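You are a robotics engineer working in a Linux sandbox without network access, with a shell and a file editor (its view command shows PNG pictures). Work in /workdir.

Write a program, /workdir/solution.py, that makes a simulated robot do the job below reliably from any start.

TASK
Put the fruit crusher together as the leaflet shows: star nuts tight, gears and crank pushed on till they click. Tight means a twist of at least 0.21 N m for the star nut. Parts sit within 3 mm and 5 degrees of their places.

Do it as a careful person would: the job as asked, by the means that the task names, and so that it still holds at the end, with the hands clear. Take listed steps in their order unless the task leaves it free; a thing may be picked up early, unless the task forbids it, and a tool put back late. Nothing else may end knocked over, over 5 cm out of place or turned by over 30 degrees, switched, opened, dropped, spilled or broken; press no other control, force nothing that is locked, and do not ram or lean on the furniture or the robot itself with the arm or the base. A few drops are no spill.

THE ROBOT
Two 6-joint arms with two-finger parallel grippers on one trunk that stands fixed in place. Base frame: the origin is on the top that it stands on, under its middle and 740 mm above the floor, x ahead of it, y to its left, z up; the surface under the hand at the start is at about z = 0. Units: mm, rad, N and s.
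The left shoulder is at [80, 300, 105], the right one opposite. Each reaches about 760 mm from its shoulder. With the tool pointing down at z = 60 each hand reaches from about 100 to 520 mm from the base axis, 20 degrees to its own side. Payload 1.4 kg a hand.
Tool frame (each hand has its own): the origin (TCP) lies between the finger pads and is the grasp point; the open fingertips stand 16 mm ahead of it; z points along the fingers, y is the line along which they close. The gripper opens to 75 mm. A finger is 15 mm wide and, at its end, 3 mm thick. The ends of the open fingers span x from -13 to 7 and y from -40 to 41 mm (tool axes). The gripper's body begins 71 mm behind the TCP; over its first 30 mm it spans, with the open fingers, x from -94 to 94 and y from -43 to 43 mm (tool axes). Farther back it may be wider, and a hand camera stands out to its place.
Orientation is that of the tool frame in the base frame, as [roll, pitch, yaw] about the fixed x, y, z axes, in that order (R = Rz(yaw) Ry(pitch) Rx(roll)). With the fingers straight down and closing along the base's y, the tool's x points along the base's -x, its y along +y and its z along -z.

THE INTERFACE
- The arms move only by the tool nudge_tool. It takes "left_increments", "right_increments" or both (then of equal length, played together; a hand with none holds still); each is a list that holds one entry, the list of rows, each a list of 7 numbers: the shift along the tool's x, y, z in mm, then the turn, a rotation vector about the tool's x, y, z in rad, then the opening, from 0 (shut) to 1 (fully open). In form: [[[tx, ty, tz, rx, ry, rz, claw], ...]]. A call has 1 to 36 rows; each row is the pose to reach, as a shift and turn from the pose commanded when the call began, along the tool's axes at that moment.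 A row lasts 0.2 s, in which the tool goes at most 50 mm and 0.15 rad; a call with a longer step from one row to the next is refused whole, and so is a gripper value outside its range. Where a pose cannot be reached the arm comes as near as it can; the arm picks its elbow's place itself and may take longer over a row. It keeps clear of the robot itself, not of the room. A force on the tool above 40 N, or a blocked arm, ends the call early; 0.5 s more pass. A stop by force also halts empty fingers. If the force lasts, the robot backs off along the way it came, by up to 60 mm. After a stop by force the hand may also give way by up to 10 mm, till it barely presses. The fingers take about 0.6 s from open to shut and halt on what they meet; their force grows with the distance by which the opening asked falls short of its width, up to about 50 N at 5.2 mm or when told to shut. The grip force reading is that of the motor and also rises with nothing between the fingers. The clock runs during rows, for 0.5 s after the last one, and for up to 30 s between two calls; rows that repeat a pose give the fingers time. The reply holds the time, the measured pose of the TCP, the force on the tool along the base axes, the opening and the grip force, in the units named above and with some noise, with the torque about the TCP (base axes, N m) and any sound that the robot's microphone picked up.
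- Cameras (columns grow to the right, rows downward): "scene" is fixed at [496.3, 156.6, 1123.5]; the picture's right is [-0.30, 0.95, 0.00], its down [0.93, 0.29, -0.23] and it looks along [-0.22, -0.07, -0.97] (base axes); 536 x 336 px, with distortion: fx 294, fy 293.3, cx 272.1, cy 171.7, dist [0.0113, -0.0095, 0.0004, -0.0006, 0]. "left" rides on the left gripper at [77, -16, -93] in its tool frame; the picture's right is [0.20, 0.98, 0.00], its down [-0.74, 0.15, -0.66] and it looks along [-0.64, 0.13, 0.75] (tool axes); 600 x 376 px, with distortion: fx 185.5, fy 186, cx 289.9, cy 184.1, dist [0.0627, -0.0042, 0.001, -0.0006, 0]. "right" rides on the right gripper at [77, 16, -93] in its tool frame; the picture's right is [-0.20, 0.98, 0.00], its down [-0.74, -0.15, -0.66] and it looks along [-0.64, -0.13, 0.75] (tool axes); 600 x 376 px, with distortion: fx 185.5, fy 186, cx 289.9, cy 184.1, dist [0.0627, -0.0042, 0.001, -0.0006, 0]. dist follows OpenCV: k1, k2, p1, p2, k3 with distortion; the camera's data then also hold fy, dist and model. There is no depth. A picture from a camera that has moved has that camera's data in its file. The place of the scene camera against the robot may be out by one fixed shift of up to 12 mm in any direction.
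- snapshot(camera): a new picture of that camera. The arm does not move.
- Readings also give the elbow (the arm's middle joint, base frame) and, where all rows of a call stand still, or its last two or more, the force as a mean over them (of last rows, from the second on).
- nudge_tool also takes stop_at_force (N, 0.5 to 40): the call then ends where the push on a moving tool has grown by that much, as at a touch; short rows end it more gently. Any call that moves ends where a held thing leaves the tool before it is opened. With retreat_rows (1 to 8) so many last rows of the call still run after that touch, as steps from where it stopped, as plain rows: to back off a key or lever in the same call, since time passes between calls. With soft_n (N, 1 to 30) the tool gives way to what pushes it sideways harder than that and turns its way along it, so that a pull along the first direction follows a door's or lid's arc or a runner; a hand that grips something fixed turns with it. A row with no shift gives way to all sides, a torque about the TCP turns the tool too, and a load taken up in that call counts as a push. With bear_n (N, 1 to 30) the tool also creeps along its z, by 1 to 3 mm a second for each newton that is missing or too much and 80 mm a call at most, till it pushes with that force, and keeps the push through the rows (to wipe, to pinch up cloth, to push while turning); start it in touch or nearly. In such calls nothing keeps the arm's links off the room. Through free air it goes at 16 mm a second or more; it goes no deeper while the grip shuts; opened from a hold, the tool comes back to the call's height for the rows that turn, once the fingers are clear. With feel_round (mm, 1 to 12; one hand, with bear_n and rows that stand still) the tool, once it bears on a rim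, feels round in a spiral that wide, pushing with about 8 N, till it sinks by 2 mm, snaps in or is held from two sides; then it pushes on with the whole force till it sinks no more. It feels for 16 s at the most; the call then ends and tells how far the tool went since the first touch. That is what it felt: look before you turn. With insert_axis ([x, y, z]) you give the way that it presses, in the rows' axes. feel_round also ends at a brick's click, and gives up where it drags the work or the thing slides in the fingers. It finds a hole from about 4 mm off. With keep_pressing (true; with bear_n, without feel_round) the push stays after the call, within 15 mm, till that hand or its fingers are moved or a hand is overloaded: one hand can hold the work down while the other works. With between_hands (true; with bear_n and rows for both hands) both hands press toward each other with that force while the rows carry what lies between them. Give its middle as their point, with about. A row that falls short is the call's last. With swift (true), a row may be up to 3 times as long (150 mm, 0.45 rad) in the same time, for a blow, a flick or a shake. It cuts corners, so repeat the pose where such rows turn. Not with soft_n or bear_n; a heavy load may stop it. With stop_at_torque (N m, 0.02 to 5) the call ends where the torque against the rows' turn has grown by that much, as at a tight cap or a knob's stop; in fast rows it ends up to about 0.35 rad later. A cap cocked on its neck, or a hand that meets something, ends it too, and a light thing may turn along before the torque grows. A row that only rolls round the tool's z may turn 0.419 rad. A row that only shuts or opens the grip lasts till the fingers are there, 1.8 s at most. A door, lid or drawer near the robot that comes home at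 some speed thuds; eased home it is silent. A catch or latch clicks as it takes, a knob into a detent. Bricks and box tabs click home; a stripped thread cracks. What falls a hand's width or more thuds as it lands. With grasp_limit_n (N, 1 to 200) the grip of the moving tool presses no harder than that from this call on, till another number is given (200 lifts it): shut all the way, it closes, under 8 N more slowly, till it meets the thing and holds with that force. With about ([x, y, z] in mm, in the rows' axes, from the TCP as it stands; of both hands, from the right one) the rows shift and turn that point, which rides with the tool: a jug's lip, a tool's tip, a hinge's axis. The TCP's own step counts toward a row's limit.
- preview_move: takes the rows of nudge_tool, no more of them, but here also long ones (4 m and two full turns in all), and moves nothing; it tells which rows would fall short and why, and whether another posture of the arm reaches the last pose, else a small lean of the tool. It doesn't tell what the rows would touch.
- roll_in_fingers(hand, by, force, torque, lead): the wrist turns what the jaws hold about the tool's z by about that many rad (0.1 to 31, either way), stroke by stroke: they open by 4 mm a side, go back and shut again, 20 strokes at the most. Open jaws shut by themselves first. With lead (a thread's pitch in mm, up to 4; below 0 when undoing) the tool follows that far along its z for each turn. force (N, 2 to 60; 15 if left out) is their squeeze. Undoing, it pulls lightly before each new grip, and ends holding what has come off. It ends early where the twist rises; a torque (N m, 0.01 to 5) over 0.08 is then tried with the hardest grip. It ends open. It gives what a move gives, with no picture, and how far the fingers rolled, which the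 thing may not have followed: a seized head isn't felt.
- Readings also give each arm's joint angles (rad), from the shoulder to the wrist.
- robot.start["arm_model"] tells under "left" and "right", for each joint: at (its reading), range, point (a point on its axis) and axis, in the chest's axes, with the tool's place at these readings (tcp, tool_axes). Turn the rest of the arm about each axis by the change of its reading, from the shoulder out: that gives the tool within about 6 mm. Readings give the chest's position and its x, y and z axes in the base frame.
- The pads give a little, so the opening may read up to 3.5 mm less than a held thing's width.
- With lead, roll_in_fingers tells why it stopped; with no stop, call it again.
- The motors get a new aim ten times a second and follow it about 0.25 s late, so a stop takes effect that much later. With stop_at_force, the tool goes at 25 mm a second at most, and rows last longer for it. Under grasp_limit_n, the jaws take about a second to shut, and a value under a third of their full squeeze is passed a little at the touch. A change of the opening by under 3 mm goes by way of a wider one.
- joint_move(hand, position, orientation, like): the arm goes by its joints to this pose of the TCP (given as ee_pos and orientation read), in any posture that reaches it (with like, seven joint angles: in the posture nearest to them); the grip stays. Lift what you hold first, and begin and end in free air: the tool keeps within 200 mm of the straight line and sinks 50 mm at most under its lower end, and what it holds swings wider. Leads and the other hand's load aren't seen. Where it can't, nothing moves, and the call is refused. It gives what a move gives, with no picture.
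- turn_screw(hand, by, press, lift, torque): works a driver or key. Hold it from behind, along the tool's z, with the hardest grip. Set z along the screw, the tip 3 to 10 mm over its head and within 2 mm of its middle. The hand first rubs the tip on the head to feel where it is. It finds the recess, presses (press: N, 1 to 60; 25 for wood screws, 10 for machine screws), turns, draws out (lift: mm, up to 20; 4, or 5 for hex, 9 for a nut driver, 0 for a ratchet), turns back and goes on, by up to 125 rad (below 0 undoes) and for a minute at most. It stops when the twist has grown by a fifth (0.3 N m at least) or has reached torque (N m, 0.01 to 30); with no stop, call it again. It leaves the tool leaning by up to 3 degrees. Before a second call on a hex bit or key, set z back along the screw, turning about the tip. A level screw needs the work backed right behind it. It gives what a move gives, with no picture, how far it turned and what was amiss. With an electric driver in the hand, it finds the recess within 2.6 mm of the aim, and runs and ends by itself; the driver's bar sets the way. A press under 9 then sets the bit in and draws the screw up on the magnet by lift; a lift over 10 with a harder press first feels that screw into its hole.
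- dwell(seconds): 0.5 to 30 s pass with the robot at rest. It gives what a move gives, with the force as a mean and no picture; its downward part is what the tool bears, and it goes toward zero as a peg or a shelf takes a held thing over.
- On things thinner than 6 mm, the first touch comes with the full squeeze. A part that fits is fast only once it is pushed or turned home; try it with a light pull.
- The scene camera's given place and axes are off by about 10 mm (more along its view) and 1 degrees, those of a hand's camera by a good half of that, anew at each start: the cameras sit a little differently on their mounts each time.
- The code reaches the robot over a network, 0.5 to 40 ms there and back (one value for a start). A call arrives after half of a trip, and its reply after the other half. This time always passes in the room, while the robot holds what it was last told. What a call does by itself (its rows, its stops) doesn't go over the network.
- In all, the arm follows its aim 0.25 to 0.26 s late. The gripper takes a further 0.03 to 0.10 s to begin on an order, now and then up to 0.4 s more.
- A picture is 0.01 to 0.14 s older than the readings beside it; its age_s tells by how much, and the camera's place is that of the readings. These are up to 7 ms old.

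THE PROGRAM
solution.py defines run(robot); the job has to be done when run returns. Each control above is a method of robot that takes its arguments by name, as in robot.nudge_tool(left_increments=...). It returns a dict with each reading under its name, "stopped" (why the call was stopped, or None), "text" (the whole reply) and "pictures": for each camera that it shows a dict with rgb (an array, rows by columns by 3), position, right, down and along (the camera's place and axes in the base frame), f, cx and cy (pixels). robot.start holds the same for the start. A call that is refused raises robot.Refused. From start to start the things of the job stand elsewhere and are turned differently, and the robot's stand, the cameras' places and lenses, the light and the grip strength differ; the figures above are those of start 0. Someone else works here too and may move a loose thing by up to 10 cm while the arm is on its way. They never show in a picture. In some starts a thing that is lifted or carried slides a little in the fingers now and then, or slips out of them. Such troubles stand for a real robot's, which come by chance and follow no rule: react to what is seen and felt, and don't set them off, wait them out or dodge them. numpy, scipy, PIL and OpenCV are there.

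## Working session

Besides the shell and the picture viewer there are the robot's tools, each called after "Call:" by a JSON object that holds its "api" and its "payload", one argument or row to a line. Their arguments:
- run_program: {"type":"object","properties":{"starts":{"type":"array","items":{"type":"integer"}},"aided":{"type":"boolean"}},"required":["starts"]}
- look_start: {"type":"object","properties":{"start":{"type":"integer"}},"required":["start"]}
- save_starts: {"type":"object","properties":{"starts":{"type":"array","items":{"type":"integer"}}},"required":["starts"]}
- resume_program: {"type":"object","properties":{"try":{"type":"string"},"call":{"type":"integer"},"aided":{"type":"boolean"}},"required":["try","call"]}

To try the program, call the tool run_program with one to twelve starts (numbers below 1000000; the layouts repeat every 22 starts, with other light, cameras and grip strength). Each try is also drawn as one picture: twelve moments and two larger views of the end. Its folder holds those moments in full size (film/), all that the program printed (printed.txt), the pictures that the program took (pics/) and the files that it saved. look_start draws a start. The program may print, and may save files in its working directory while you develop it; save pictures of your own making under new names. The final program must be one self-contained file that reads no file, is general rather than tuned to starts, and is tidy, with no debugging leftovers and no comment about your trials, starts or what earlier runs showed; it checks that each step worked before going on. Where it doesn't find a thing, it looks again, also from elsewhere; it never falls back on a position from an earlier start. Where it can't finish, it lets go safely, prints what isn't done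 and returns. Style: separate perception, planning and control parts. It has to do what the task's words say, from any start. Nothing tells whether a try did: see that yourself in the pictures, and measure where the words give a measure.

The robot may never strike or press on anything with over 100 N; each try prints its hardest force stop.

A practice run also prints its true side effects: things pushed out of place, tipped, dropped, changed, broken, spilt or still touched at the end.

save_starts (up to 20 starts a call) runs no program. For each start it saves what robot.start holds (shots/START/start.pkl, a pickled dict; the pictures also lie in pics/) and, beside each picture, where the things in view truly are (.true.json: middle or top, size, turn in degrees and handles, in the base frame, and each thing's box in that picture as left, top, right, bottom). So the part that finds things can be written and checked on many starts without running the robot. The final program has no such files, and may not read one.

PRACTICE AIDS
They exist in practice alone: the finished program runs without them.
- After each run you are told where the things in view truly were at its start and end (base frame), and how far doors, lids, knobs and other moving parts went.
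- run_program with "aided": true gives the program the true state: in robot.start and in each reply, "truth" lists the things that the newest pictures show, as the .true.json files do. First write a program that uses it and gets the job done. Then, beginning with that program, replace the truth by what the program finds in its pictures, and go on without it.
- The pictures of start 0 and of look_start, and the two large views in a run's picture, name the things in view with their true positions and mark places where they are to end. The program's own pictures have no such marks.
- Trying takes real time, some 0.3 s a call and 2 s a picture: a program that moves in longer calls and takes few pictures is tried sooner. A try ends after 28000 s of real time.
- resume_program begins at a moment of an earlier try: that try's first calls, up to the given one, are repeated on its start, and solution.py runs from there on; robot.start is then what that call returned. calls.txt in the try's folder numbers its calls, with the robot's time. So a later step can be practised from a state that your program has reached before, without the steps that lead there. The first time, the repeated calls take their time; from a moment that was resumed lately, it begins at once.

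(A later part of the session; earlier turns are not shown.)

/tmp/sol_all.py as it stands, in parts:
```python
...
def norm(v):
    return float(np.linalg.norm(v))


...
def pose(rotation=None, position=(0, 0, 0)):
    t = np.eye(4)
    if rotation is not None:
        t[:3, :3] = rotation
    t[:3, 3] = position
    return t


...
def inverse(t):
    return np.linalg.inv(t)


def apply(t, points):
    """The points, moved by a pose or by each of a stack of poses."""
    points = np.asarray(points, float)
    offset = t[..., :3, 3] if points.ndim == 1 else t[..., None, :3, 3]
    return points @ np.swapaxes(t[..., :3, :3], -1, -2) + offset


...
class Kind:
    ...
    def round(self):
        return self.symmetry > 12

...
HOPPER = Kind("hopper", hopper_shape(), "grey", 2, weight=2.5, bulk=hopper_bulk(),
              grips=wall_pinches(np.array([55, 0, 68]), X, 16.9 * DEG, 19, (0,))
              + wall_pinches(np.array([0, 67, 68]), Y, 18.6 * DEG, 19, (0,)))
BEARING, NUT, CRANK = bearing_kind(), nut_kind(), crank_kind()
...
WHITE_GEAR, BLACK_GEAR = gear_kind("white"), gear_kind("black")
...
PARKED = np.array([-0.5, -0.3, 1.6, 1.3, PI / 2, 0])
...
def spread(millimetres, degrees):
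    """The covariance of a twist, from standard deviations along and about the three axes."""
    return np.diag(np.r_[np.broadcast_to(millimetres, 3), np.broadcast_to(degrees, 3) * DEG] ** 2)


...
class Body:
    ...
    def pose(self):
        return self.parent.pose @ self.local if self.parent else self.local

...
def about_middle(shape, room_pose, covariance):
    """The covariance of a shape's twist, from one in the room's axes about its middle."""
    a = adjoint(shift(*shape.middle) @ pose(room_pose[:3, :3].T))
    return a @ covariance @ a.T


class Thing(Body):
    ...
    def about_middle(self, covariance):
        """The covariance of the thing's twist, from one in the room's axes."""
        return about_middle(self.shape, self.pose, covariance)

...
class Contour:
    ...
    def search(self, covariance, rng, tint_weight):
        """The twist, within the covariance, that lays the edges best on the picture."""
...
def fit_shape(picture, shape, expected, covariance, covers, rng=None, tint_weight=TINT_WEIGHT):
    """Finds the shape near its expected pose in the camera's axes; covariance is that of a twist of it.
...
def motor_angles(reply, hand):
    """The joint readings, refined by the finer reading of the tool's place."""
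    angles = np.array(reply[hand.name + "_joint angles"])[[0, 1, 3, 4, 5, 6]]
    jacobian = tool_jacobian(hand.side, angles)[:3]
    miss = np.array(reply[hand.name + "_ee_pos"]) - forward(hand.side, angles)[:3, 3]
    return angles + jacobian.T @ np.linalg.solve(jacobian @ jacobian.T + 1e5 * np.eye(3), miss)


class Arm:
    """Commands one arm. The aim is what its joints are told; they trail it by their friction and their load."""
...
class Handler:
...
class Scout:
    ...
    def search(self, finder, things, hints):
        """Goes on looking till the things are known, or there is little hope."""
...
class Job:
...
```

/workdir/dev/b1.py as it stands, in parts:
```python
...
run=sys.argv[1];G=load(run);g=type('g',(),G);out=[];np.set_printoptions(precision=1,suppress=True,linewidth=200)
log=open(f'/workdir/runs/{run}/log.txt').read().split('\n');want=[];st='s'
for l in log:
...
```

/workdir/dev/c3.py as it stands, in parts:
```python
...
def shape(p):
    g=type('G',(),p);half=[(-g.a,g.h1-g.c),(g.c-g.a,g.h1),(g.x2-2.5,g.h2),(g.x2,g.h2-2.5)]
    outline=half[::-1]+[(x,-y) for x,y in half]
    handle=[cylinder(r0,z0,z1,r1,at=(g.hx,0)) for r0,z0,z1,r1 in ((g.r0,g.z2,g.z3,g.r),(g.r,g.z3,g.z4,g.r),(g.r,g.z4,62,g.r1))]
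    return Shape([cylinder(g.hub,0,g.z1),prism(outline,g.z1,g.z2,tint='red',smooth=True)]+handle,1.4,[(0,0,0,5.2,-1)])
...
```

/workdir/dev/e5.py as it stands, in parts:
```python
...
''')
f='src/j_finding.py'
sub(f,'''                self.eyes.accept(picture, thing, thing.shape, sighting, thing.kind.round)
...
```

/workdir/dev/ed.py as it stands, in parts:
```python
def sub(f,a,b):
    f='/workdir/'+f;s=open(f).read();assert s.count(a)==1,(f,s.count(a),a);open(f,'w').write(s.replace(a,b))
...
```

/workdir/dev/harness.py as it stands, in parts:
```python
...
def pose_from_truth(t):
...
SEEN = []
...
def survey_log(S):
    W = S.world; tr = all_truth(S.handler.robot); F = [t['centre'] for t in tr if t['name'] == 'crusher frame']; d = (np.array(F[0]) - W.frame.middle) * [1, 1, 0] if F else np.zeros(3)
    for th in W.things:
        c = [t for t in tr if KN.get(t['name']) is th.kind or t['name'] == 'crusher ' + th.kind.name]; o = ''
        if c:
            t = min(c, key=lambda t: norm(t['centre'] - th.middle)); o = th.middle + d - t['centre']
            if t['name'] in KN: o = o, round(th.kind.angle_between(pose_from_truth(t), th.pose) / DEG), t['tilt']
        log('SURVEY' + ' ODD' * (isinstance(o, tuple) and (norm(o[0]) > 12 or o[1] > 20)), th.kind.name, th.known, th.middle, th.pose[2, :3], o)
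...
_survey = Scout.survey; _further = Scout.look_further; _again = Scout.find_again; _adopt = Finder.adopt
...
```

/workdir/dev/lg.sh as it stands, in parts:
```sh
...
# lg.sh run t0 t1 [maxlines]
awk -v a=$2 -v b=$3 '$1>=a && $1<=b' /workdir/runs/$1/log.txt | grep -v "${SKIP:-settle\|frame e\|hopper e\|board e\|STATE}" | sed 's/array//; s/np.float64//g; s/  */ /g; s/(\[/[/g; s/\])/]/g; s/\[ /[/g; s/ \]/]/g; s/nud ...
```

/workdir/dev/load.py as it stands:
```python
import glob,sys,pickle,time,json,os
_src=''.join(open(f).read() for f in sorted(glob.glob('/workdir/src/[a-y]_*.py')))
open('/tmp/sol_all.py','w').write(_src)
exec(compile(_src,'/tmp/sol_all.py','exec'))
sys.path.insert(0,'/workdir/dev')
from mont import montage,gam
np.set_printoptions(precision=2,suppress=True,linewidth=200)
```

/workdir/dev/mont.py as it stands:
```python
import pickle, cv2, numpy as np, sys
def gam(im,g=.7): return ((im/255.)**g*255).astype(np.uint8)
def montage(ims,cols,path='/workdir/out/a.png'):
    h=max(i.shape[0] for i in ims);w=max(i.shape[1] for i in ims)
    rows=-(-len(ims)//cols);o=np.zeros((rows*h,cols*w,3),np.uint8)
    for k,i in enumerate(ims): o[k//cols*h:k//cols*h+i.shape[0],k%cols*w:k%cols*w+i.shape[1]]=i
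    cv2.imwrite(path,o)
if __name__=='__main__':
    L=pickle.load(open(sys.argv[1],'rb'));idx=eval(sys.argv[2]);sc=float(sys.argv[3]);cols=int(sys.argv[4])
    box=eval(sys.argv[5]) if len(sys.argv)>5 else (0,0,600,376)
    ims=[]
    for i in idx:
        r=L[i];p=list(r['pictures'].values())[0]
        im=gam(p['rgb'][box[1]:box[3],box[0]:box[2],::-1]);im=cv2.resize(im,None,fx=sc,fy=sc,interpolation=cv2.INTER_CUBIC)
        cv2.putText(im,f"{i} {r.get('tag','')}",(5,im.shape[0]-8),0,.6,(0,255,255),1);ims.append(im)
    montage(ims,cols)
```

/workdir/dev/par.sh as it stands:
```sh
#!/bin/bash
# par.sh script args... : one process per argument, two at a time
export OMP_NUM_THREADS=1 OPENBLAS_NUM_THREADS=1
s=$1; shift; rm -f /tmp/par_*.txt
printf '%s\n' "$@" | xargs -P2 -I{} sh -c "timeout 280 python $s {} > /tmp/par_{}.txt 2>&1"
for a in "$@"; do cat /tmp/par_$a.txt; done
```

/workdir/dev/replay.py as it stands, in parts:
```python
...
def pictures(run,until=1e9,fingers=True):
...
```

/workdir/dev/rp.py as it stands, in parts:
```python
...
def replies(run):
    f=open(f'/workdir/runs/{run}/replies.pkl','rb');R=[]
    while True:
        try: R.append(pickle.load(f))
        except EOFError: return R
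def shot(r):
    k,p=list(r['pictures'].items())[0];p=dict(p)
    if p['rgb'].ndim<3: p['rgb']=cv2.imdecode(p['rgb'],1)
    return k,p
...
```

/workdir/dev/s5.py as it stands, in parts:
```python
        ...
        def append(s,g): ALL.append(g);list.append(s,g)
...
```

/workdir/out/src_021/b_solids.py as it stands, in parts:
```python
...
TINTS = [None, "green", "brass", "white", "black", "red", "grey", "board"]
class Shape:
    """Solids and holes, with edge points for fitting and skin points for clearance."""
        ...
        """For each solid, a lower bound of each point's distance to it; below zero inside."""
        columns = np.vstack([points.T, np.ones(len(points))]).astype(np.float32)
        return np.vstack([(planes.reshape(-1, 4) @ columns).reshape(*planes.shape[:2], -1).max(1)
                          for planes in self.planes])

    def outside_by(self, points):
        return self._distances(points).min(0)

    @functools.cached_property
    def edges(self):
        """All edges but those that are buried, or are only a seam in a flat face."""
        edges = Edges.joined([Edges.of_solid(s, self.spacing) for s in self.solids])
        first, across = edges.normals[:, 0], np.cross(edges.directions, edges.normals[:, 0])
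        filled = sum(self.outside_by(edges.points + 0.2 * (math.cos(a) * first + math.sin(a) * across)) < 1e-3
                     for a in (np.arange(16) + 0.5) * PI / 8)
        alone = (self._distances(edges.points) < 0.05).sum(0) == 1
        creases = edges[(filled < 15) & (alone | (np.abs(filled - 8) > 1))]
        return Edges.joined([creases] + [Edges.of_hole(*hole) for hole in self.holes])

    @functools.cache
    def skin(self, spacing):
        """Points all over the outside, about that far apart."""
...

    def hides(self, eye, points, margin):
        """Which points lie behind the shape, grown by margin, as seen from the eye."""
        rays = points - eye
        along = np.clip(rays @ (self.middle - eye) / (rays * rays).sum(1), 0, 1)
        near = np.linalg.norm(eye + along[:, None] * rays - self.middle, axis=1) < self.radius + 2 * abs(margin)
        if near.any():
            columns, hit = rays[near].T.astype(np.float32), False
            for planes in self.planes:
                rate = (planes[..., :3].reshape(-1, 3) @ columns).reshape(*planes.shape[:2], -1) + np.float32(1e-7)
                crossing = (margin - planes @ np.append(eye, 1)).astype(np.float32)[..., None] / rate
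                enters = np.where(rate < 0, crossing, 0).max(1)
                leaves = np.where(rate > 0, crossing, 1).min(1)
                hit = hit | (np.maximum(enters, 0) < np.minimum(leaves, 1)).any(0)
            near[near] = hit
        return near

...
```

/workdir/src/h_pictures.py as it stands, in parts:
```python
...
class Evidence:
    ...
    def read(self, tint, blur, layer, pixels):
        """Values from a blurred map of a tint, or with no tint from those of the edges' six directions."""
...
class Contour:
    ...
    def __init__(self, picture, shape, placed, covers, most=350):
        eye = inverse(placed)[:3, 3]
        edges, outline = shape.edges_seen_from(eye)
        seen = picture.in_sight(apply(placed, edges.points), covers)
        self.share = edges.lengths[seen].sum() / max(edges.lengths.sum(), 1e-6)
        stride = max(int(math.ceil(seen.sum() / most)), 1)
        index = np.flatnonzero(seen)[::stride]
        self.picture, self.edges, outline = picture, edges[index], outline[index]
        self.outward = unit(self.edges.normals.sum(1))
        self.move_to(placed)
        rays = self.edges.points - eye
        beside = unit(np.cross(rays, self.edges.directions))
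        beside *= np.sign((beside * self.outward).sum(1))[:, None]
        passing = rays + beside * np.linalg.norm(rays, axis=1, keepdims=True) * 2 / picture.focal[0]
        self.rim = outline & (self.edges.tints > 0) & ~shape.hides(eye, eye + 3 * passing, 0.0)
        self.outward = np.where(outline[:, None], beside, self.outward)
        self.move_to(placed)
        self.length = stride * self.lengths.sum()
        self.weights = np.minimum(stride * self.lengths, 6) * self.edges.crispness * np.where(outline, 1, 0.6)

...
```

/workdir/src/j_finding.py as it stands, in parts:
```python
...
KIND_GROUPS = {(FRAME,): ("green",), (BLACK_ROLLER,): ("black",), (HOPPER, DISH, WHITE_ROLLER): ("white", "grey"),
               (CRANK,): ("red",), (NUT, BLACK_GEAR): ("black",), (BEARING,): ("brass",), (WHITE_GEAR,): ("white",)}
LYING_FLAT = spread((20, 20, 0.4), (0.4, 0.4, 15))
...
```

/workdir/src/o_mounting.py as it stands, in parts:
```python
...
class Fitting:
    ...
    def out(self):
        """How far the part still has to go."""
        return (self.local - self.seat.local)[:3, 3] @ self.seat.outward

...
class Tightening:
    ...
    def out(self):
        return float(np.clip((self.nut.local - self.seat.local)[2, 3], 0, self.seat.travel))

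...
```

```bash
cd /workdir/dev; cat rp.py replay.py | head -80; cat ov.py | head -30; ls ../runs/026_start62 | head -40
```

```text
# replies of a run:  from rp import *;  R=replies('010_start8')
from load import *
def replies(run):
    f=open(f'/workdir/runs/{run}/replies.pkl','rb');R=[]
    while True:
        try: R.append(pickle.load(f))
        except EOFError: return R
def shot(r):
    k,p=list(r['pictures'].items())[0];p=dict(p)
    if p['rgb'].ndim<3: p['rgb']=cv2.imdecode(p['rgb'],1)
    return k,p
def show(R,a,b):
    for i in range(a,min(b,len(R))):
        n,kw,r=R[i]
        if n=='snapshot': print(i,'pic',kw['camera']);continue
        h=kw.get('hand') or [k for k in kw if 'incr' in k][0].split('_')[0]
        print(i,n[:5],h[0],len(kw.get(h+'_increments',[[]])[0]),r['clock'],np.array(r[h+'_ee_pos']),np.array(r[h+'_joint angles'])[[0,1,3,4,5,6]],'F',r[h+'_wrist_force'],r[h+'_ft_torque'],r[h+'_finger_gap'],r['stopped'] or '')
if __name__=='__main__': show(replies(sys.argv[1]),int(sys.argv[2]),int(sys.argv[3]))
# replays a run's readings and pictures through the belief (frame only); yields (index, H, hand, picture, truth)
from rp import *
class Rb:
    def __init__(s,st): s.start=st;s.next=None
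    def snapshot(s,camera): return s.next
def pictures(run,until=1e9,fingers=True):
    R=replies(run);st=R[0][2];rb=Rb(st);H=Handler(rb);W=H.world;tr={t['name']:t for t in st['truth']};F=tr['crusher frame']['centre']
    W.board.put(None,shift(*tr['crusher board']['centre'][:2],12),spread((2,2,.01),(.01,.01,.2)));W.frame.put(None,shift(F[0],F[1],12),spread((.3,.3,.05),(.03,.03,.1)));done=set()
    for i,(n,kw,r) in enumerate(R[1:],1):
        if i>until: return
        if n!='snapshot':
            for h,a in H.arms.items():
                d=motor_angles(r,h)-h.motors;a.direction=np.where(np.abs(d)>.002,np.sign(d),a.direction)
            H.read(r);continue
        k,p=shot(r)
        if k=='scene': continue
        rb.next={'pictures':{k:p}};hand=W.hands[k=='right'];pic=H.eyes.picture(hand)
        if k not in done: done.add(k);H.eyes.find_own_fingers(hand,pic);continue
        s=H.eyes.sight(pic,W.frame)
        if s.score>GOOD_FIT and s.length>40: H.eyes.accept(pic,W.frame,FRAME.shape,s)
        yield i,H,hand,pic,r.get('truth')
def draw(pic,items,sc=1.):
    im=cv2.resize(gam(pic.image.clip(0,255)[:,:,::-1],.7),None,fx=sc,fy=sc,interpolation=cv2.INTER_CUBIC)
    for shape,placed,text in items:
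        c=Contour(pic,shape,inverse(pic.pose)@placed,pic.covers,600)
        for p in (c.pixels+.5)*sc: cv2.circle(im,(int(p[0]),int(p[1])),0,(255,255,0),-1)
        if text and len(c.pixels): cv2.putText(im,text,tuple(((c.pixels.min(0)-[0,3])*sc).astype(int).tolist()),0,.4,(0,255,255),1)
    return im
# python dev/ov.py cols run:pattern ...   montage of overlays
import sys,glob,cv2
from mont import montage
fs=[]
for a in sys.argv[2:]:
    r,p=a.split(':')
    for q in p.split(','): fs+=sorted(glob.glob(f'/workdir/runs/{r}/ov/{q}*.jpg'))
print(len(fs));montage([cv2.imread(f) for f in fs[:24]],int(sys.argv[1]))
calls.txt
film
film.png
log.txt
ov
pics
printed.txt
replies.pkl
solution.py
state_0.pkl
state_1.pkl
state_10.pkl
state_11.pkl
state_12.pkl
state_2.pkl
state_3.pkl
state_4.pkl
state_5.pkl
state_6.pkl
state_7.pkl
state_8.pkl
state_8n.pkl
state_s.pkl
```

```bash
cd /workdir/dev; cat load.py; cat s7.py | head -50; ls -t *.py | head -20; for r in 49 61; do grep -n -B7 -A2 "was stopped" ../runs/026_start$r/log.txt | grep -v "frame e\|hopper e" | sed 's/array//; s/np.float64//g; s/  */ /g' | cut -c1-260; done
```

```text
import glob,sys,pickle,time,json,os
_src=''.join(open(f).read() for f in sorted(glob.glob('/workdir/src/[a-y]_*.py')))
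open('/tmp/sol_all.py','w').write(_src)
exec(compile(_src,'/tmp/sol_all.py','exec'))
sys.path.insert(0,'/workdir/dev')
from mont import montage,gam
np.set_printoptions(precision=2,suppress=True,linewidth=200)
from al import *
ims=[]
for a in sys.argv[1:]:
    n,name,*k=a.split(':');J,F,truth=album(n if '_' in n else f'019_start{n}');t=[t for t in truth if name in t['name']][int(k[0]) if k else 0];r=t['kind'].shape.radius
    q=[view_quality(p.pose[None],t['mid'],J.world.bodies())[0] for p in F.album]
    for i in np.argsort(q)[::-1][:3]:
        p=F.album[i];c=p.project(apply(inverse(p.pose),t['mid']));half=max(2*r*185/norm(p.pose[:3,3]-t['mid']),35)*(.8 if r>60 else 1);sc=100/half
        M=np.array([[sc,0,100-sc*c[0]],[0,sc,100-sc*c[1]]]);im=cv2.warpAffine(p.image,M,(200,200),flags=cv2.INTER_CUBIC)
        m=np.stack([p.likeness(im,x) for x in ('white','grey','black')],-1)*255
        im=np.vstack([gam(im.clip(0,255)[:,:,::-1]),m.astype(np.uint8)[::2,::2].repeat(2,1)]);cv2.putText(im,f'{n} p{p.number} q{q[i]:.2f}',(3,14),0,.45,(0,255,255));ims.append(im)
montage(ims,6)
x5.py
p12.py
w8.py
p11.py
w7.py
p10.py
tf.py
p9.py
e4.py
mk.py
xb.py
e3.py
e2.py
r2.py
r1.py
wv.py
q4.py
q3.py
q2.py
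e1.py
501-1258.5 p117l crank e0.73 t0.75 sh1.00 len404 d [-0. 0.3 -0.2] [-0.1 -0.1 -0.3] near+0.00 
502-1261.9 settle 0.8 in 2
504-1264.3 p118l crank e0.76 t0.59 sh0.42 len214 d [ 1. 0.1 -0.6] [-0.5 -0.5 -0.6] near+-0.00 
505-1264.3 took gap 21.1 inhand [ 1.4 -0.4 -0.6 -0.5 -0.3 -0.7] (([ 70., 208., 58.]), 31.0, 15)
506-1264.3 == crank left held [367.6 222.2 69.9] grip [ 0.4 0. -0.9] [-7.5 0.1 23.7] final [320.5 124.7 102.7] [-0. -0.9 -0.4] 6.6 cpu158
507-1266.9 #554 nudge_tool: stopped in row 8 (left hand): the held thing left the tool; the commanded pose is now the measured one stopped in row 8 (left hand): the held thing left the tool; the commanded pose is now the measured one
508:1266.9 !! SETBACK the left arm was stopped on its way advance:3339 > advance:3161 > run:2758 > carry:2619 > go:2497 > travel:2405 > glide:2395 Setback the left arm was stopped on its way
509-1266.9 FORGET crank [335. 223.7 78.2] recover
203- 487.1 p61r bearing e0.71 t0.67 sh1.00 len462 d [-0.5 -0.6 -0.5] [ 0.2 0.2 -0.1] near+-0.00 
204- 488.3 settle 2.3 in 1
206- 489.6 p62r bearing e0.72 t0.81 sh1.00 len473 d [ 0.2 -0.5 -0.2] [ 0. -0. -0.] near+0.00 
207- 492.2 settle 0.7 in 1
208- 495.4 #209 nudge_tool: stopped in row 5 (right hand): the held thing left the tool; the commanded pose is now the measured one stopped in row 5 (right hand): the held thing left the tool; the commanded pose is now the measured one
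209: 495.4 !! SETBACK the right arm was stopped on its way advance:3339 > advance:3159 > take:3335 > take:2612 > line:2421 > glide:2395 Setback the right arm was stopped on its way
210- 495.4 FORGET bearing [ 522.7 -233.2 37.7] recover
211- 502.2 view [ 385.9 -207.3 191. ] [ 0.9 0.1 -0.5] cpu159 []
```

```bash
cd /workdir/dev; cat al.py; cat s5.py s6.py | head -60; cat e3.py | head -40
```

```text
# loads a sweep:  J,F,truth = album('019_start3')
from rp import *
exec(open('/workdir/dev/harness.py').read())
Thing.votes=0.0;Thing.newly_lost=False
class Rb:
    robot=None
def album(run):
    R=replies(run);shots=[r[2] for r in R[1:] if r[0]=='snapshot'];rb=Rb();rb.start=R[0][2]
    J,F=load_state(f'/workdir/runs/{run}/state_a.pkl',rb);truth=[]
    for p in F.album: p.image=Picture(shot(shots[p.number-1])[1],None).image
    for T in [p.truth for p in F.album[::-1]]+[rb.start['truth']]:
        for t in T:
            if t['name'] in KN and not any(u['name']==t['name'] and (t['name'] not in('bearing','star nut') or np.allclose(u['centre'],t['centre'],atol=5)) for u in truth): truth.append(t)
    relate(J,truth)
    return J,F,truth
def relate(J,truth):
    rb=J.robot
    Fc=[t['centre'] for t in rb.start['truth'] if t['name']=='crusher frame'][0];fr=J.world.frame.pose
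    if fr[0,0]<0: fr=fr@rot_z(PI)
    M=fr@inverse(shift(Fc[0],Fc[1],12))
    for t in truth: t['pose']=M@pose_from_truth(t);t['mid']=apply(M,t['centre']);t['kind']=KN[t['name']]
def verdict(g,truth):
    t=min(truth,key=lambda t:norm(t['mid']-g.middle)+30*(t['kind'] is not g.kind));d=g.middle-t['mid']
    if t['kind'] is not g.kind or norm(d)>9: return False,f"FALSE near {t['name']} {norm(d):.0f}",t
    a=g.kind.angle_between(g.pose,t['pose'])/DEG;flat=t['tilt']<3 or g.kind is CRANK and t['tilt']<20 or g.kind.round
    da=a if flat else abs(math.acos(np.clip(g.pose[2,2],-1,1))/DEG-t['tilt'])
    return (da<20 or g.kind is NUT and t['tilt']<3 and g.pose[2,2]>.97),f"d {d.round(1)} a {da:.0f} tilt {t['tilt']:.0f}",t
def say(g): return ' '.join(f"{p.number}:{s.edges*100:.0f}/{s.tint*100:.0f}"+(f"s{s.share*10:.0f}" if s.share<.9 else '') for p,s in g.sightings.items())
from al import *
verbose=len(sys.argv)>2
for n in sys.argv[1].split(','):
    J,F,truth=album(n if '_' in n else f'019_start{n}');ALL=[];AD=[]
    class L(list):
        def append(s,g): ALL.append(g);list.append(s,g)
    NP=[0];pu=F.pursue;F.pursue=lambda *a:(NP.append(1),pu(*a))
    F.challenged=[];F.guesses=L();ad=F.adopt;F.adopt=lambda g:(AD.append(g),ad(g));t0=time.time();F.study();got=[];relate(J,truth)
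    print('== start',n,f'{time.time()-t0:.0f}s',len(NP),'pursuits',len(ALL),'guesses; least true support',min(g.support for g in AD).round(2))
    for th in J.parts:
        if th.known:
            ok,v,t=verdict(th,truth);got+=[id(t)]*ok
            if not ok or norm(th.middle-t['mid'])>3.5 or verbose: print('  ok ' if ok else '  BAD',th.kind.name,th.middle.round(),v)
    for t in truth:
        if id(t) not in got:
            print('  MISSED',t['name'],t['centre'],t['tilt'])
            for g in sorted([g for g in ALL if norm(g.middle-t['mid'])<g.shape.radius+10],key=lambda g:-g.support)[:2]: print('     ',g.kind.name,f'{g.support:.2f}',g.is_seen_from_two_sides,verdict(g,truth)[1],say(g))
    for g in ALL:
        ok,v,t=verdict(g,truth)
        if verbose or not ok and g.support>.2 and (norm(g.middle-t['mid'])>t['kind'].shape.radius): print('   g',g.kind.name,g.middle.round(),f'{g.support:.2f}',v,say(g))
from al import *
import cProfile,pstats
J,F,truth=album('019_start12');cProfile.run('F.study()','/tmp/prof');pstats.Stats('/tmp/prof').sort_stats('cumtime').print_stats(22)
from ed import *
cut('src/n_handling.py','    def witness','    def look_down','''    def witness(self, hand, part, point, path=(), flatness=0.0):
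        """Lets the other hand look at a point of the part, from the side, and out of the way of the hand's path.

        This tells how far the part is from the hand's own camera, which that camera hardly can.
        """
        other, own_ray = self.world.other(hand), hand.camera.pose[:3, 3] - point
        space = Space(self.world, other, floor=self.world.unseen_height)
        space.add(body for motors in path for body in hand.bodies(motors))

        def taste(views):
            past_fingers = in_the_open(hand.bodies()[:2], point, point + 150 * views, 10.0)
            return 4 * (views @ unit(own_ray)) ** 2 + flatness * views[:, 2] ** 2 + 1.5 * ~past_fingers

        motors = view_for(space, part, point, (100 + part.shape.radius * 0.7, 300), taste)
        if motors is None:
            return Sighting(np.eye(4))
        self.go(other, motors)
        if hand.held is part:
            depth = np.r_[0.6 * own_ray / part.shape.radius, 0, 0, 0]
            self.world.belief.loosen(part, part.about_middle(np.outer(depth, depth)))
        return self.sight(other, part)

''')
sub('src/l_plans.py','''def in_the_open(bodies, point, eyes):
    """Which of the eyes have none of the bodies between themselves and the point."""''','''def in_the_open(bodies, point, eyes, berth=3.0):
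    """Which of the eyes have none of the bodies between themselves and the point, nor within the berth of that line."""''')
sub('src/l_plans.py','margin = min(3.0, shape','margin = min(berth, shape')
sub('src/o_mounting.py','''    BITE, SEARCH = 4.0, (circle(1.3, 4), circle(2.4, 7))
''','''    BITE, SEARCH, FLAT_VIEW = 4.0, (circle(1.3, 4), circle(2.4, 7)), 0.0
''')
sub('src/o_mounting.py','self.arm.joints_for(self.path()))','self.arm.joints_for(self.path()), self.FLAT_VIEW)')
sub('src/o_mounting.py','''    """A star nut is turned on the top of its stud till its thread has caught."""
''','''    """A star nut is turned on the top of its stud till its thread has caught. Its collar shows only from low down."""

    FLAT_VIEW = 6.0
''')
```

```bash
cd /workdir/dev; export OMP_NUM_THREADS=1 OPENBLAS_NUM_THREADS=1; python - <<'E'
from ed import *
sub('src/j_finding.py','''               (CRANK,): ("red",), (NUT, BLACK_GEAR): ("black",), (BEARING,): ("brass",), (WHITE_GEAR,): ("white",)}''',
'''               (CRANK,): ("red",), (NUT, BLACK_GEAR): ("black",), (BEARING,): ("brass",), (NUT,): ("brass",),
               (WHITE_GEAR,): ("white",)}''')
sub('src/b_solids.py','''    def hides(self, eye, points, margin):''','''    @functools.cache
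    def blending_with(self, tint):
        """The shape without those of its solids against which this tint stands out."""
        return Shape([s for s in self.solids if s.tint in (None, tint)], self.spacing)

    def hides(self, eye, points, margin):''')
sub('src/h_pictures.py','''        self.rim = outline & (self.edges.tints > 0) & ~shape.hides(eye, eye + 3 * passing, 0.0)
''','''        self.rim = outline & (self.edges.tints > 0)
        for tint in set(self.edges.tints[self.rim]):
            rows = self.rim & (self.edges.tints == tint)
            self.rim[rows] = ~shape.blending_with(TINTS[tint]).hides(eye, eye + 3 * passing[rows], 0.0)
''')
E
cat > sv.py <<'E'
# replays a run's survey pictures through the present finder:  sv.py run
from rp import *
exec(open('/workdir/dev/harness.py').read())
run=sys.argv[1];R=replies(run);L=[]
def log(*a): L.append(' '.join(map(str,a)))
def overlay(*a): pass
def save_state(*a): pass
last=int([l for l in open(f'/workdir/runs/{run}/log.txt') if 'STATE s' in l][0].split()[-1])
class Out(Exception): pass
class Rb:
    start=R[0][2];i=1
    def peek(s):
        for j in range(s.i,last+1):
            if R[j][0]=='snapshot': return R[j][1]['camera']
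        raise Out()
    def snapshot(s,camera):
        s.peek()
        while R[s.i][0]!='snapshot':
            r=R[s.i][2];s.i+=1
            for h,a in J.handler.arms.items():
                d=motor_angles(r,h)-h.motors;a.direction=np.where(np.abs(d)>.002,np.sign(d),a.direction)
            J.handler.read(r)
        r=R[s.i][2];s.i+=1;k,p=shot(r);assert k==camera,(k,camera);COUNT['pics']+=1;TRUTH[0]=r['truth'];SEEN.append(r['truth']);return {'pictures':{k:p}}
rb=Rb();J=Job(rb);Handler.go=Handler.park=Arm.set_gap=lambda *a,**k:None
def view_for(*a): return PARKED
def most_telling_view(W,*a): return W.hands[rb.peek()=='right'],PARKED
t0=time.process_time()
try: _survey(J.scout)
except Out: pass
survey_log(J.scout);n=sum(r[0]=='snapshot' for r in R[1:last+1])
print(run,f"pics {COUNT['pics']}/{n} cpu {time.process_time()-t0:.0f}",'unknown',[t.kind.name for t in J.parts if not t.known])
for l in L:
    if 'ODD' in l or l.startswith('adopt star'): print('   ',re.sub(' +',' ',l.replace('array',''))[:130])
E
./par.sh sv.py 026_start62 026_start78 024_start47 024_start40
```

```text
Traceback (most recent call last):
  File "/workdir/dev/sv.py", line 28, in <module>
    try: _survey(J.scout)
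         ~~~~~~~^^^^^^^^^
  File "/tmp/sol_all.py", line 3105, in survey
    self.search(finder, self.world.things, hints)
    ~~~~~~~~~~~^^^^^^^^^^^^^^^^^^^^^^^^^^^^^^^^^^
  File "/tmp/sol_all.py", line 3033, in search
    self.look_further(finder, hints)
    ~~~~~~~~~~~~~~~~~^^^^^^^^^^^^^^^
  File "<string>", line 162, in look_further
  File "/tmp/sol_all.py", line 3026, in look_further
    finder.add(self.look_from(*view))
               ~~~~~~~~~~~~~~^^^^^^^
  File "/tmp/sol_all.py", line 3018, in look_from
    picture = self.handler.look(hand)
  File "/tmp/sol_all.py", line 2505, in look
    picture, frame = self.eyes.picture(hand), self.world.frame
                     ~~~~~~~~~~~~~~~~~^^^^^^
  File "/tmp/sol_all.py", line 1431, in picture
    picture = Picture(self.robot.snapshot(camera=hand.name)["pictures"][hand.name], hand.camera)
                      ~~~~~~~~~~~~~~~~~~~^^^^^^^^^^^^^^^^^^
  File "/workdir/dev/sv.py", line 23, in snapshot
    r=R[s.i][2];s.i+=1;k,p=shot(r);assert k==camera,(k,camera);COUNT['pics']+=1;TRUTH[0]=r['truth'];SEEN.append(r['truth']);return {'pictures':{k:p}}
                                          ^^^^^^^^^
AssertionError: ('right', 'left')
026_start78 pics 28/28 cpu 81 unknown []
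    adopt star nut [229.5 438.1 21.7] [ 0. -0. 1.] 0.61 3 (([-61., 420., 12.]), -179.0, 0)
    adopt star nut [133.5 175.8 11.4] [ 0. -0. 1.] 0.3 5 (([-158., 160., 0.]), -108.0, 0)
024_start47 pics 21/22 cpu 46 unknown []
    adopt star nut [373.6 454.2 23.4] [-0. -0. 1.] 0.42 2 (([ 81., 391., 12.]), -32.0, 0)
    adopt star nut [217.8 580.2 11.7] [ 0. -0. -1.] 0.28 2 (([216., 576., 12.]), 108.0, 180)
Traceback (most recent call last):
  File "/workdir/dev/sv.py", line 28, in <module>
    try: _survey(J.scout)
         ~~~~~~~^^^^^^^^^
  File "/tmp/sol_all.py", line 3104, in survey
    self.look_further(finder, hints)
    ~~~~~~~~~~~~~~~~~^^^^^^^^^^^^^^^
  File "<string>", line 162, in look_further
  File "/tmp/sol_all.py", line 3026, in look_further
    finder.add(self.look_from(*view))
               ~~~~~~~~~~~~~~^^^^^^^
  File "/tmp/sol_all.py", line 3018, in look_from
    picture = self.handler.look(hand)
  File "/tmp/sol_all.py", line 2505, in look
    picture, frame = self.eyes.picture(hand), self.world.frame
                     ~~~~~~~~~~~~~~~~~^^^^^^
  File "/tmp/sol_all.py", line 1431, in picture
    picture = Picture(self.robot.snapshot(camera=hand.name)["pictures"][hand.name], hand.camera)
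                      ~~~~~~~~~~~~~~~~~~~^^^^^^^^^^^^^^^^^^
  File "/workdir/dev/sv.py", line 23, in snapshot
    r=R[s.i][2];s.i+=1;k,p=shot(r);assert k==camera,(k,camera);COUNT['pics']+=1;TRUTH[0]=r['truth'];SEEN.append(r['truth']);return {'pictures':{k:p}}
                                          ^^^^^^^^^
AssertionError: ('left', 'right')
```

```bash
cd /workdir/dev; export OMP_NUM_THREADS=1 OPENBLAS_NUM_THREADS=1; sed -i 's/^t0=time.process_time()/import load;load.view_for=view_for;load.most_telling_view=most_telling_view;t0=time.process_time()/' sv.py; ./par.sh sv.py 026_start62 024_start40 026_start50 026_start61
```

```text
026_start62 pics 38/38 cpu 67 unknown []
    adopt star nut [504.7 516.4 14.4] [-0.1 0.9 0.4] 0.7 3 (([217., 404., 2.]), 24.0, 69)
    adopt star nut [ 92.2 444.5 11.9] [-0. 0. -1.] 0.18 4 (([-192., 331., 0.]), 49.0, 180)
    SURVEY ODD star nut True [504.1 520.7 13.5] [-0. 0.9 0.4] (([-1.8, 3.6, -0.5]), 63, 69)
024_start40 pics 22/23 cpu 58 unknown []
    adopt star nut [503.6 512.9 14.4] [0. 0.9 0.3] 0.6 2 (([507., 514., 14.]), 24.0, 69)
    adopt star nut [ 93.1 436.9 11.5] [-0. 0. -1.] 0.31 2 (([-192., 331., 0.]), 49.0, 180)
    SURVEY ODD star nut True [503.1 513.6 13.6] [-0. 0.9 0.3] (([-2. , 3.4, -0.4]), 64, 69)
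026_start50 pics 19/19 cpu 44 unknown []
    adopt star nut [463.7 519.2 23. ] [-0. -0. 1.] 0.88 4 (([176., 412., 12.]), -78.0, 0)
    adopt star nut [351. 570.4 14.5] [-0.1 1. -0.1] 0.73 3 (([ 63., 462., 3.]), 21.0, 94)
    SURVEY ODD bearing True [515.1 -52.6 8.6] [-1. -0. -0.] (([-1.6, -2.9, -0.4]), 105, 90)
    SURVEY ODD star nut True [351.1 570.2 14.5] [-0. 1. -0.1] (([ 5.4, 1.9, -0.5]), 155, 94)
026_start61 pics 27/27 cpu 66 unknown []
    adopt star nut [386.6 270.1 23.6] [ 0. -0. 1.] 0.39 4 (([ 96., 260., 12.]), 159.0, 0)
    adopt star nut [206.7 415.2 23. ] [-0. 0. 1.] 0.36 4 (([-84., 403., 12.]), 19.0, 0)
    SURVEY ODD bearing True [ 523.3 -233.4 8.3] [-1. -0. -0.] (([-1.7, -2.7, -0.7]), 179, 90)
```

```bash
cd /workdir/dev; export OMP_NUM_THREADS=1 OPENBLAS_NUM_THREADS=1; cat > nt.py <<'E'
# nut fits with and without the collar's tint:  nt.py run
from replay import *
exec(open('/workdir/dev/harness.py').read())
run=sys.argv[1];R=replies(run)
wanted={int(re.search(r' p(\d+)[lr] nut',l)[1]) for l in open(f'/workdir/runs/{run}/log.txt') if re.search(r' p\d+[lr] nut',l)}
number=np.cumsum([r[0]=='snapshot' for r in R]);new=Shape.blending_with;out=[]
for i,H,hand,pic,truth in pictures(run):
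    if number[i] not in wanted: continue
    nuts=[t for t in truth if t['name']=='star nut' and (t['tilt']<8 or t['tilt']>172)]
    if not nuts: continue
    t=min(nuts,key=lambda t:norm(t['centre']-pic.pose[:3,3]))
    if norm(t['centre']-pic.pose[:3,3])>260: continue
    covers=H.eyes.covers(pic)
    for u in truth:
        if u['name']=='hopper': covers=covers+[(HOPPER.shape,inverse(pic.pose)@pose_from_truth(u))]
    T=pose_from_truth(t);row=[]
    for f in (lambda s,tint:s,new):
        Shape.blending_with=f
        s=max((fit_shape(pic,NUT.shape,inverse(pic.pose)@T,about_middle(NUT.shape,T,spread(2.5,(3,3,8))),covers,np.random.default_rng(k)) for k in range(3)),key=lambda s:s.score)
        row+=[s.score,*(apply(pic.pose@s.placed,NUT.shape.middle)-t['centre'])]
    if s.length>60: out.append([number[i],t['tilt'],t['centre'][2]]+row)
o=np.array(out);d=np.linalg.norm(o[:,4:7]-o[:,8:11],axis=1)
print(run,len(o),'score old/new',o[:,3].mean().round(2),o[:,7].mean().round(2),'least',o[:,3].min().round(2),o[:,7].min().round(2),'moved',np.median(d).round(2),d.max().round(1))
for r,k in zip(o,d):
    if r[1]>170 or k>1.5 or r[7]<r[3]-.04: print('   ',r.round(2).tolist())
E
./par.sh nt.py 026_start62 026_start45 026_start78 024_start47 026_start51 026_start49
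```

```text
Traceback (most recent call last):
  File "/workdir/dev/nt.py", line 2, in <module>
    from replay import *
  File "/workdir/dev/replay.py", line 2, in <module>
    from rp import *
  File "/workdir/dev/rp.py", line 2, in <module>
    from load import *
  File "/workdir/dev/load.py", line 4, in <module>
    exec(compile(_src,'/tmp/sol_all.py','exec'))
    ~~~~^^^^^^^^^^^^^^^^^^^^^^^^^^^^^^^^^^^^^^^^
  File "/tmp/sol_all.py", line 12, in <module>
    from scipy.sparse.csgraph import dijkstra
  File "/workdir/dev/nt.py", line 3, in <module>
    exec(open('/workdir/dev/harness.py').read())
    ~~~~^^^^^^^^^^^^^^^^^^^^^^^^^^^^^^^^^^^^^^^^
  File "<string>", line 5, in <module>
NameError: name 'np' is not defined
Traceback (most recent call last):
  File "/workdir/dev/nt.py", line 2, in <module>
    from replay import *
  File "/workdir/dev/replay.py", line 2, in <module>
    from rp import *
  File "/workdir/dev/rp.py", line 2, in <module>
    from load import *
  File "/workdir/dev/load.py", line 4, in <module>
    exec(compile(_src,'/tmp/sol_all.py','exec'))
    ~~~~^^^^^^^^^^^^^^^^^^^^^^^^^^^^^^^^^^^^^^^^
  File "/tmp/sol_all.py", line 12, in <module>
    from scipy.sparse.csgraph import dijkstra
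  File "/workdir/dev/nt.py", line 3, in <module>
    exec(open('/workdir/dev/harness.py').read())
    ~~~~^^^^^^^^^^^^^^^^^^^^^^^^^^^^^^^^^^^^^^^^
  File "<string>", line 5, in <module>
NameError: name 'np' is not defined
Traceback (most recent call last):
  File "/workdir/dev/nt.py", line 2, in <module>
    from replay import *
  File "/workdir/dev/replay.py", line 2, in <module>
    from rp import *
  File "/workdir/dev/rp.py", line 2, in <module>
    from load import *
  File "/workdir/dev/load.py", line 4, in <module>
    exec(compile(_src,'/tmp/sol_all.py','exec'))
    ~~~~^^^^^^^^^^^^^^^^^^^^^^^^^^^^^^^^^^^^^^^^
  File "/tmp/sol_all.py", line 12, in <module>
    from scipy.sparse.csgraph import dijkstra
  File "/workdir/dev/nt.py", line 3, in <module>
    exec(open('/workdir/dev/harness.py').read())
    ~~~~^^^^^^^^^^^^^^^^^^^^^^^^^^^^^^^^^^^^^^^^
  File "<string>", line 5, in <module>
NameError: name 'np' is not defined
Traceback (most recent call last):
  File "/workdir/dev/nt.py", line 2, in <module>
    from replay import *
  File "/workdir/dev/replay.py", line 2, in <module>
    from rp import *
  File "/workdir/dev/rp.py", line 2, in <module>
    from load import *
  File "/workdir/dev/load.py", line 4, in <module>
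    exec(compile(_src,'/tmp/sol_all.py','exec'))
    ~~~~^^^^^^^^^^^^^^^^^^^^^^^^^^^^^^^^^^^^^^^^
  File "/tmp/sol_all.py", line 12, in <module>
    from scipy.sparse.csgraph import dijkstra
  File "/workdir/dev/nt.py", line 3, in <module>
    exec(open('/workdir/dev/harness.py').read())
    ~~~~^^^^^^^^^^^^^^^^^^^^^^^^^^^^^^^^^^^^^^^^
  File "<string>", line 5, in <module>
NameError: name 'np' is not defined
Traceback (most recent call last):
  File "/workdir/dev/nt.py", line 2, in <module>
    from replay import *
  File "/workdir/dev/replay.py", line 2, in <module>
    from rp import *
  File "/workdir/dev/rp.py", line 2, in <module>
    from load import *
  File "/workdir/dev/load.py", line 4, in <module>
    exec(compile(_src,'/tmp/sol_all.py','exec'))
    ~~~~^^^^^^^^^^^^^^^^^^^^^^^^^^^^^^^^^^^^^^^^
  File "/tmp/sol_all.py", line 12, in <module>
    from scipy.sparse.csgraph import dijkstra
  File "/workdir/dev/nt.py", line 3, in <module>
    exec(open('/workdir/dev/harness.py').read())
    ~~~~^^^^^^^^^^^^^^^^^^^^^^^^^^^^^^^^^^^^^^^^
  File "<string>", line 5, in <module>
NameError: name 'np' is not defined
Traceback (most recent call last):
  File "/workdir/dev/nt.py", line 2, in <module>
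    from replay import *
  File "/workdir/dev/replay.py", line 2, in <module>
    from rp import *
  File "/workdir/dev/rp.py", line 2, in <module>
    from load import *
  File "/workdir/dev/load.py", line 4, in <module>
    exec(compile(_src,'/tmp/sol_all.py','exec'))
    ~~~~^^^^^^^^^^^^^^^^^^^^^^^^^^^^^^^^^^^^^^^^
  File "/tmp/sol_all.py", line 12, in <module>
    from scipy.sparse.csgraph import dijkstra
  File "/workdir/dev/nt.py", line 3, in <module>
    exec(open('/workdir/dev/harness.py').read())
    ~~~~^^^^^^^^^^^^^^^^^^^^^^^^^^^^^^^^^^^^^^^^
  File "<string>", line 5, in <module>
NameError: name 'np' is not defined
```

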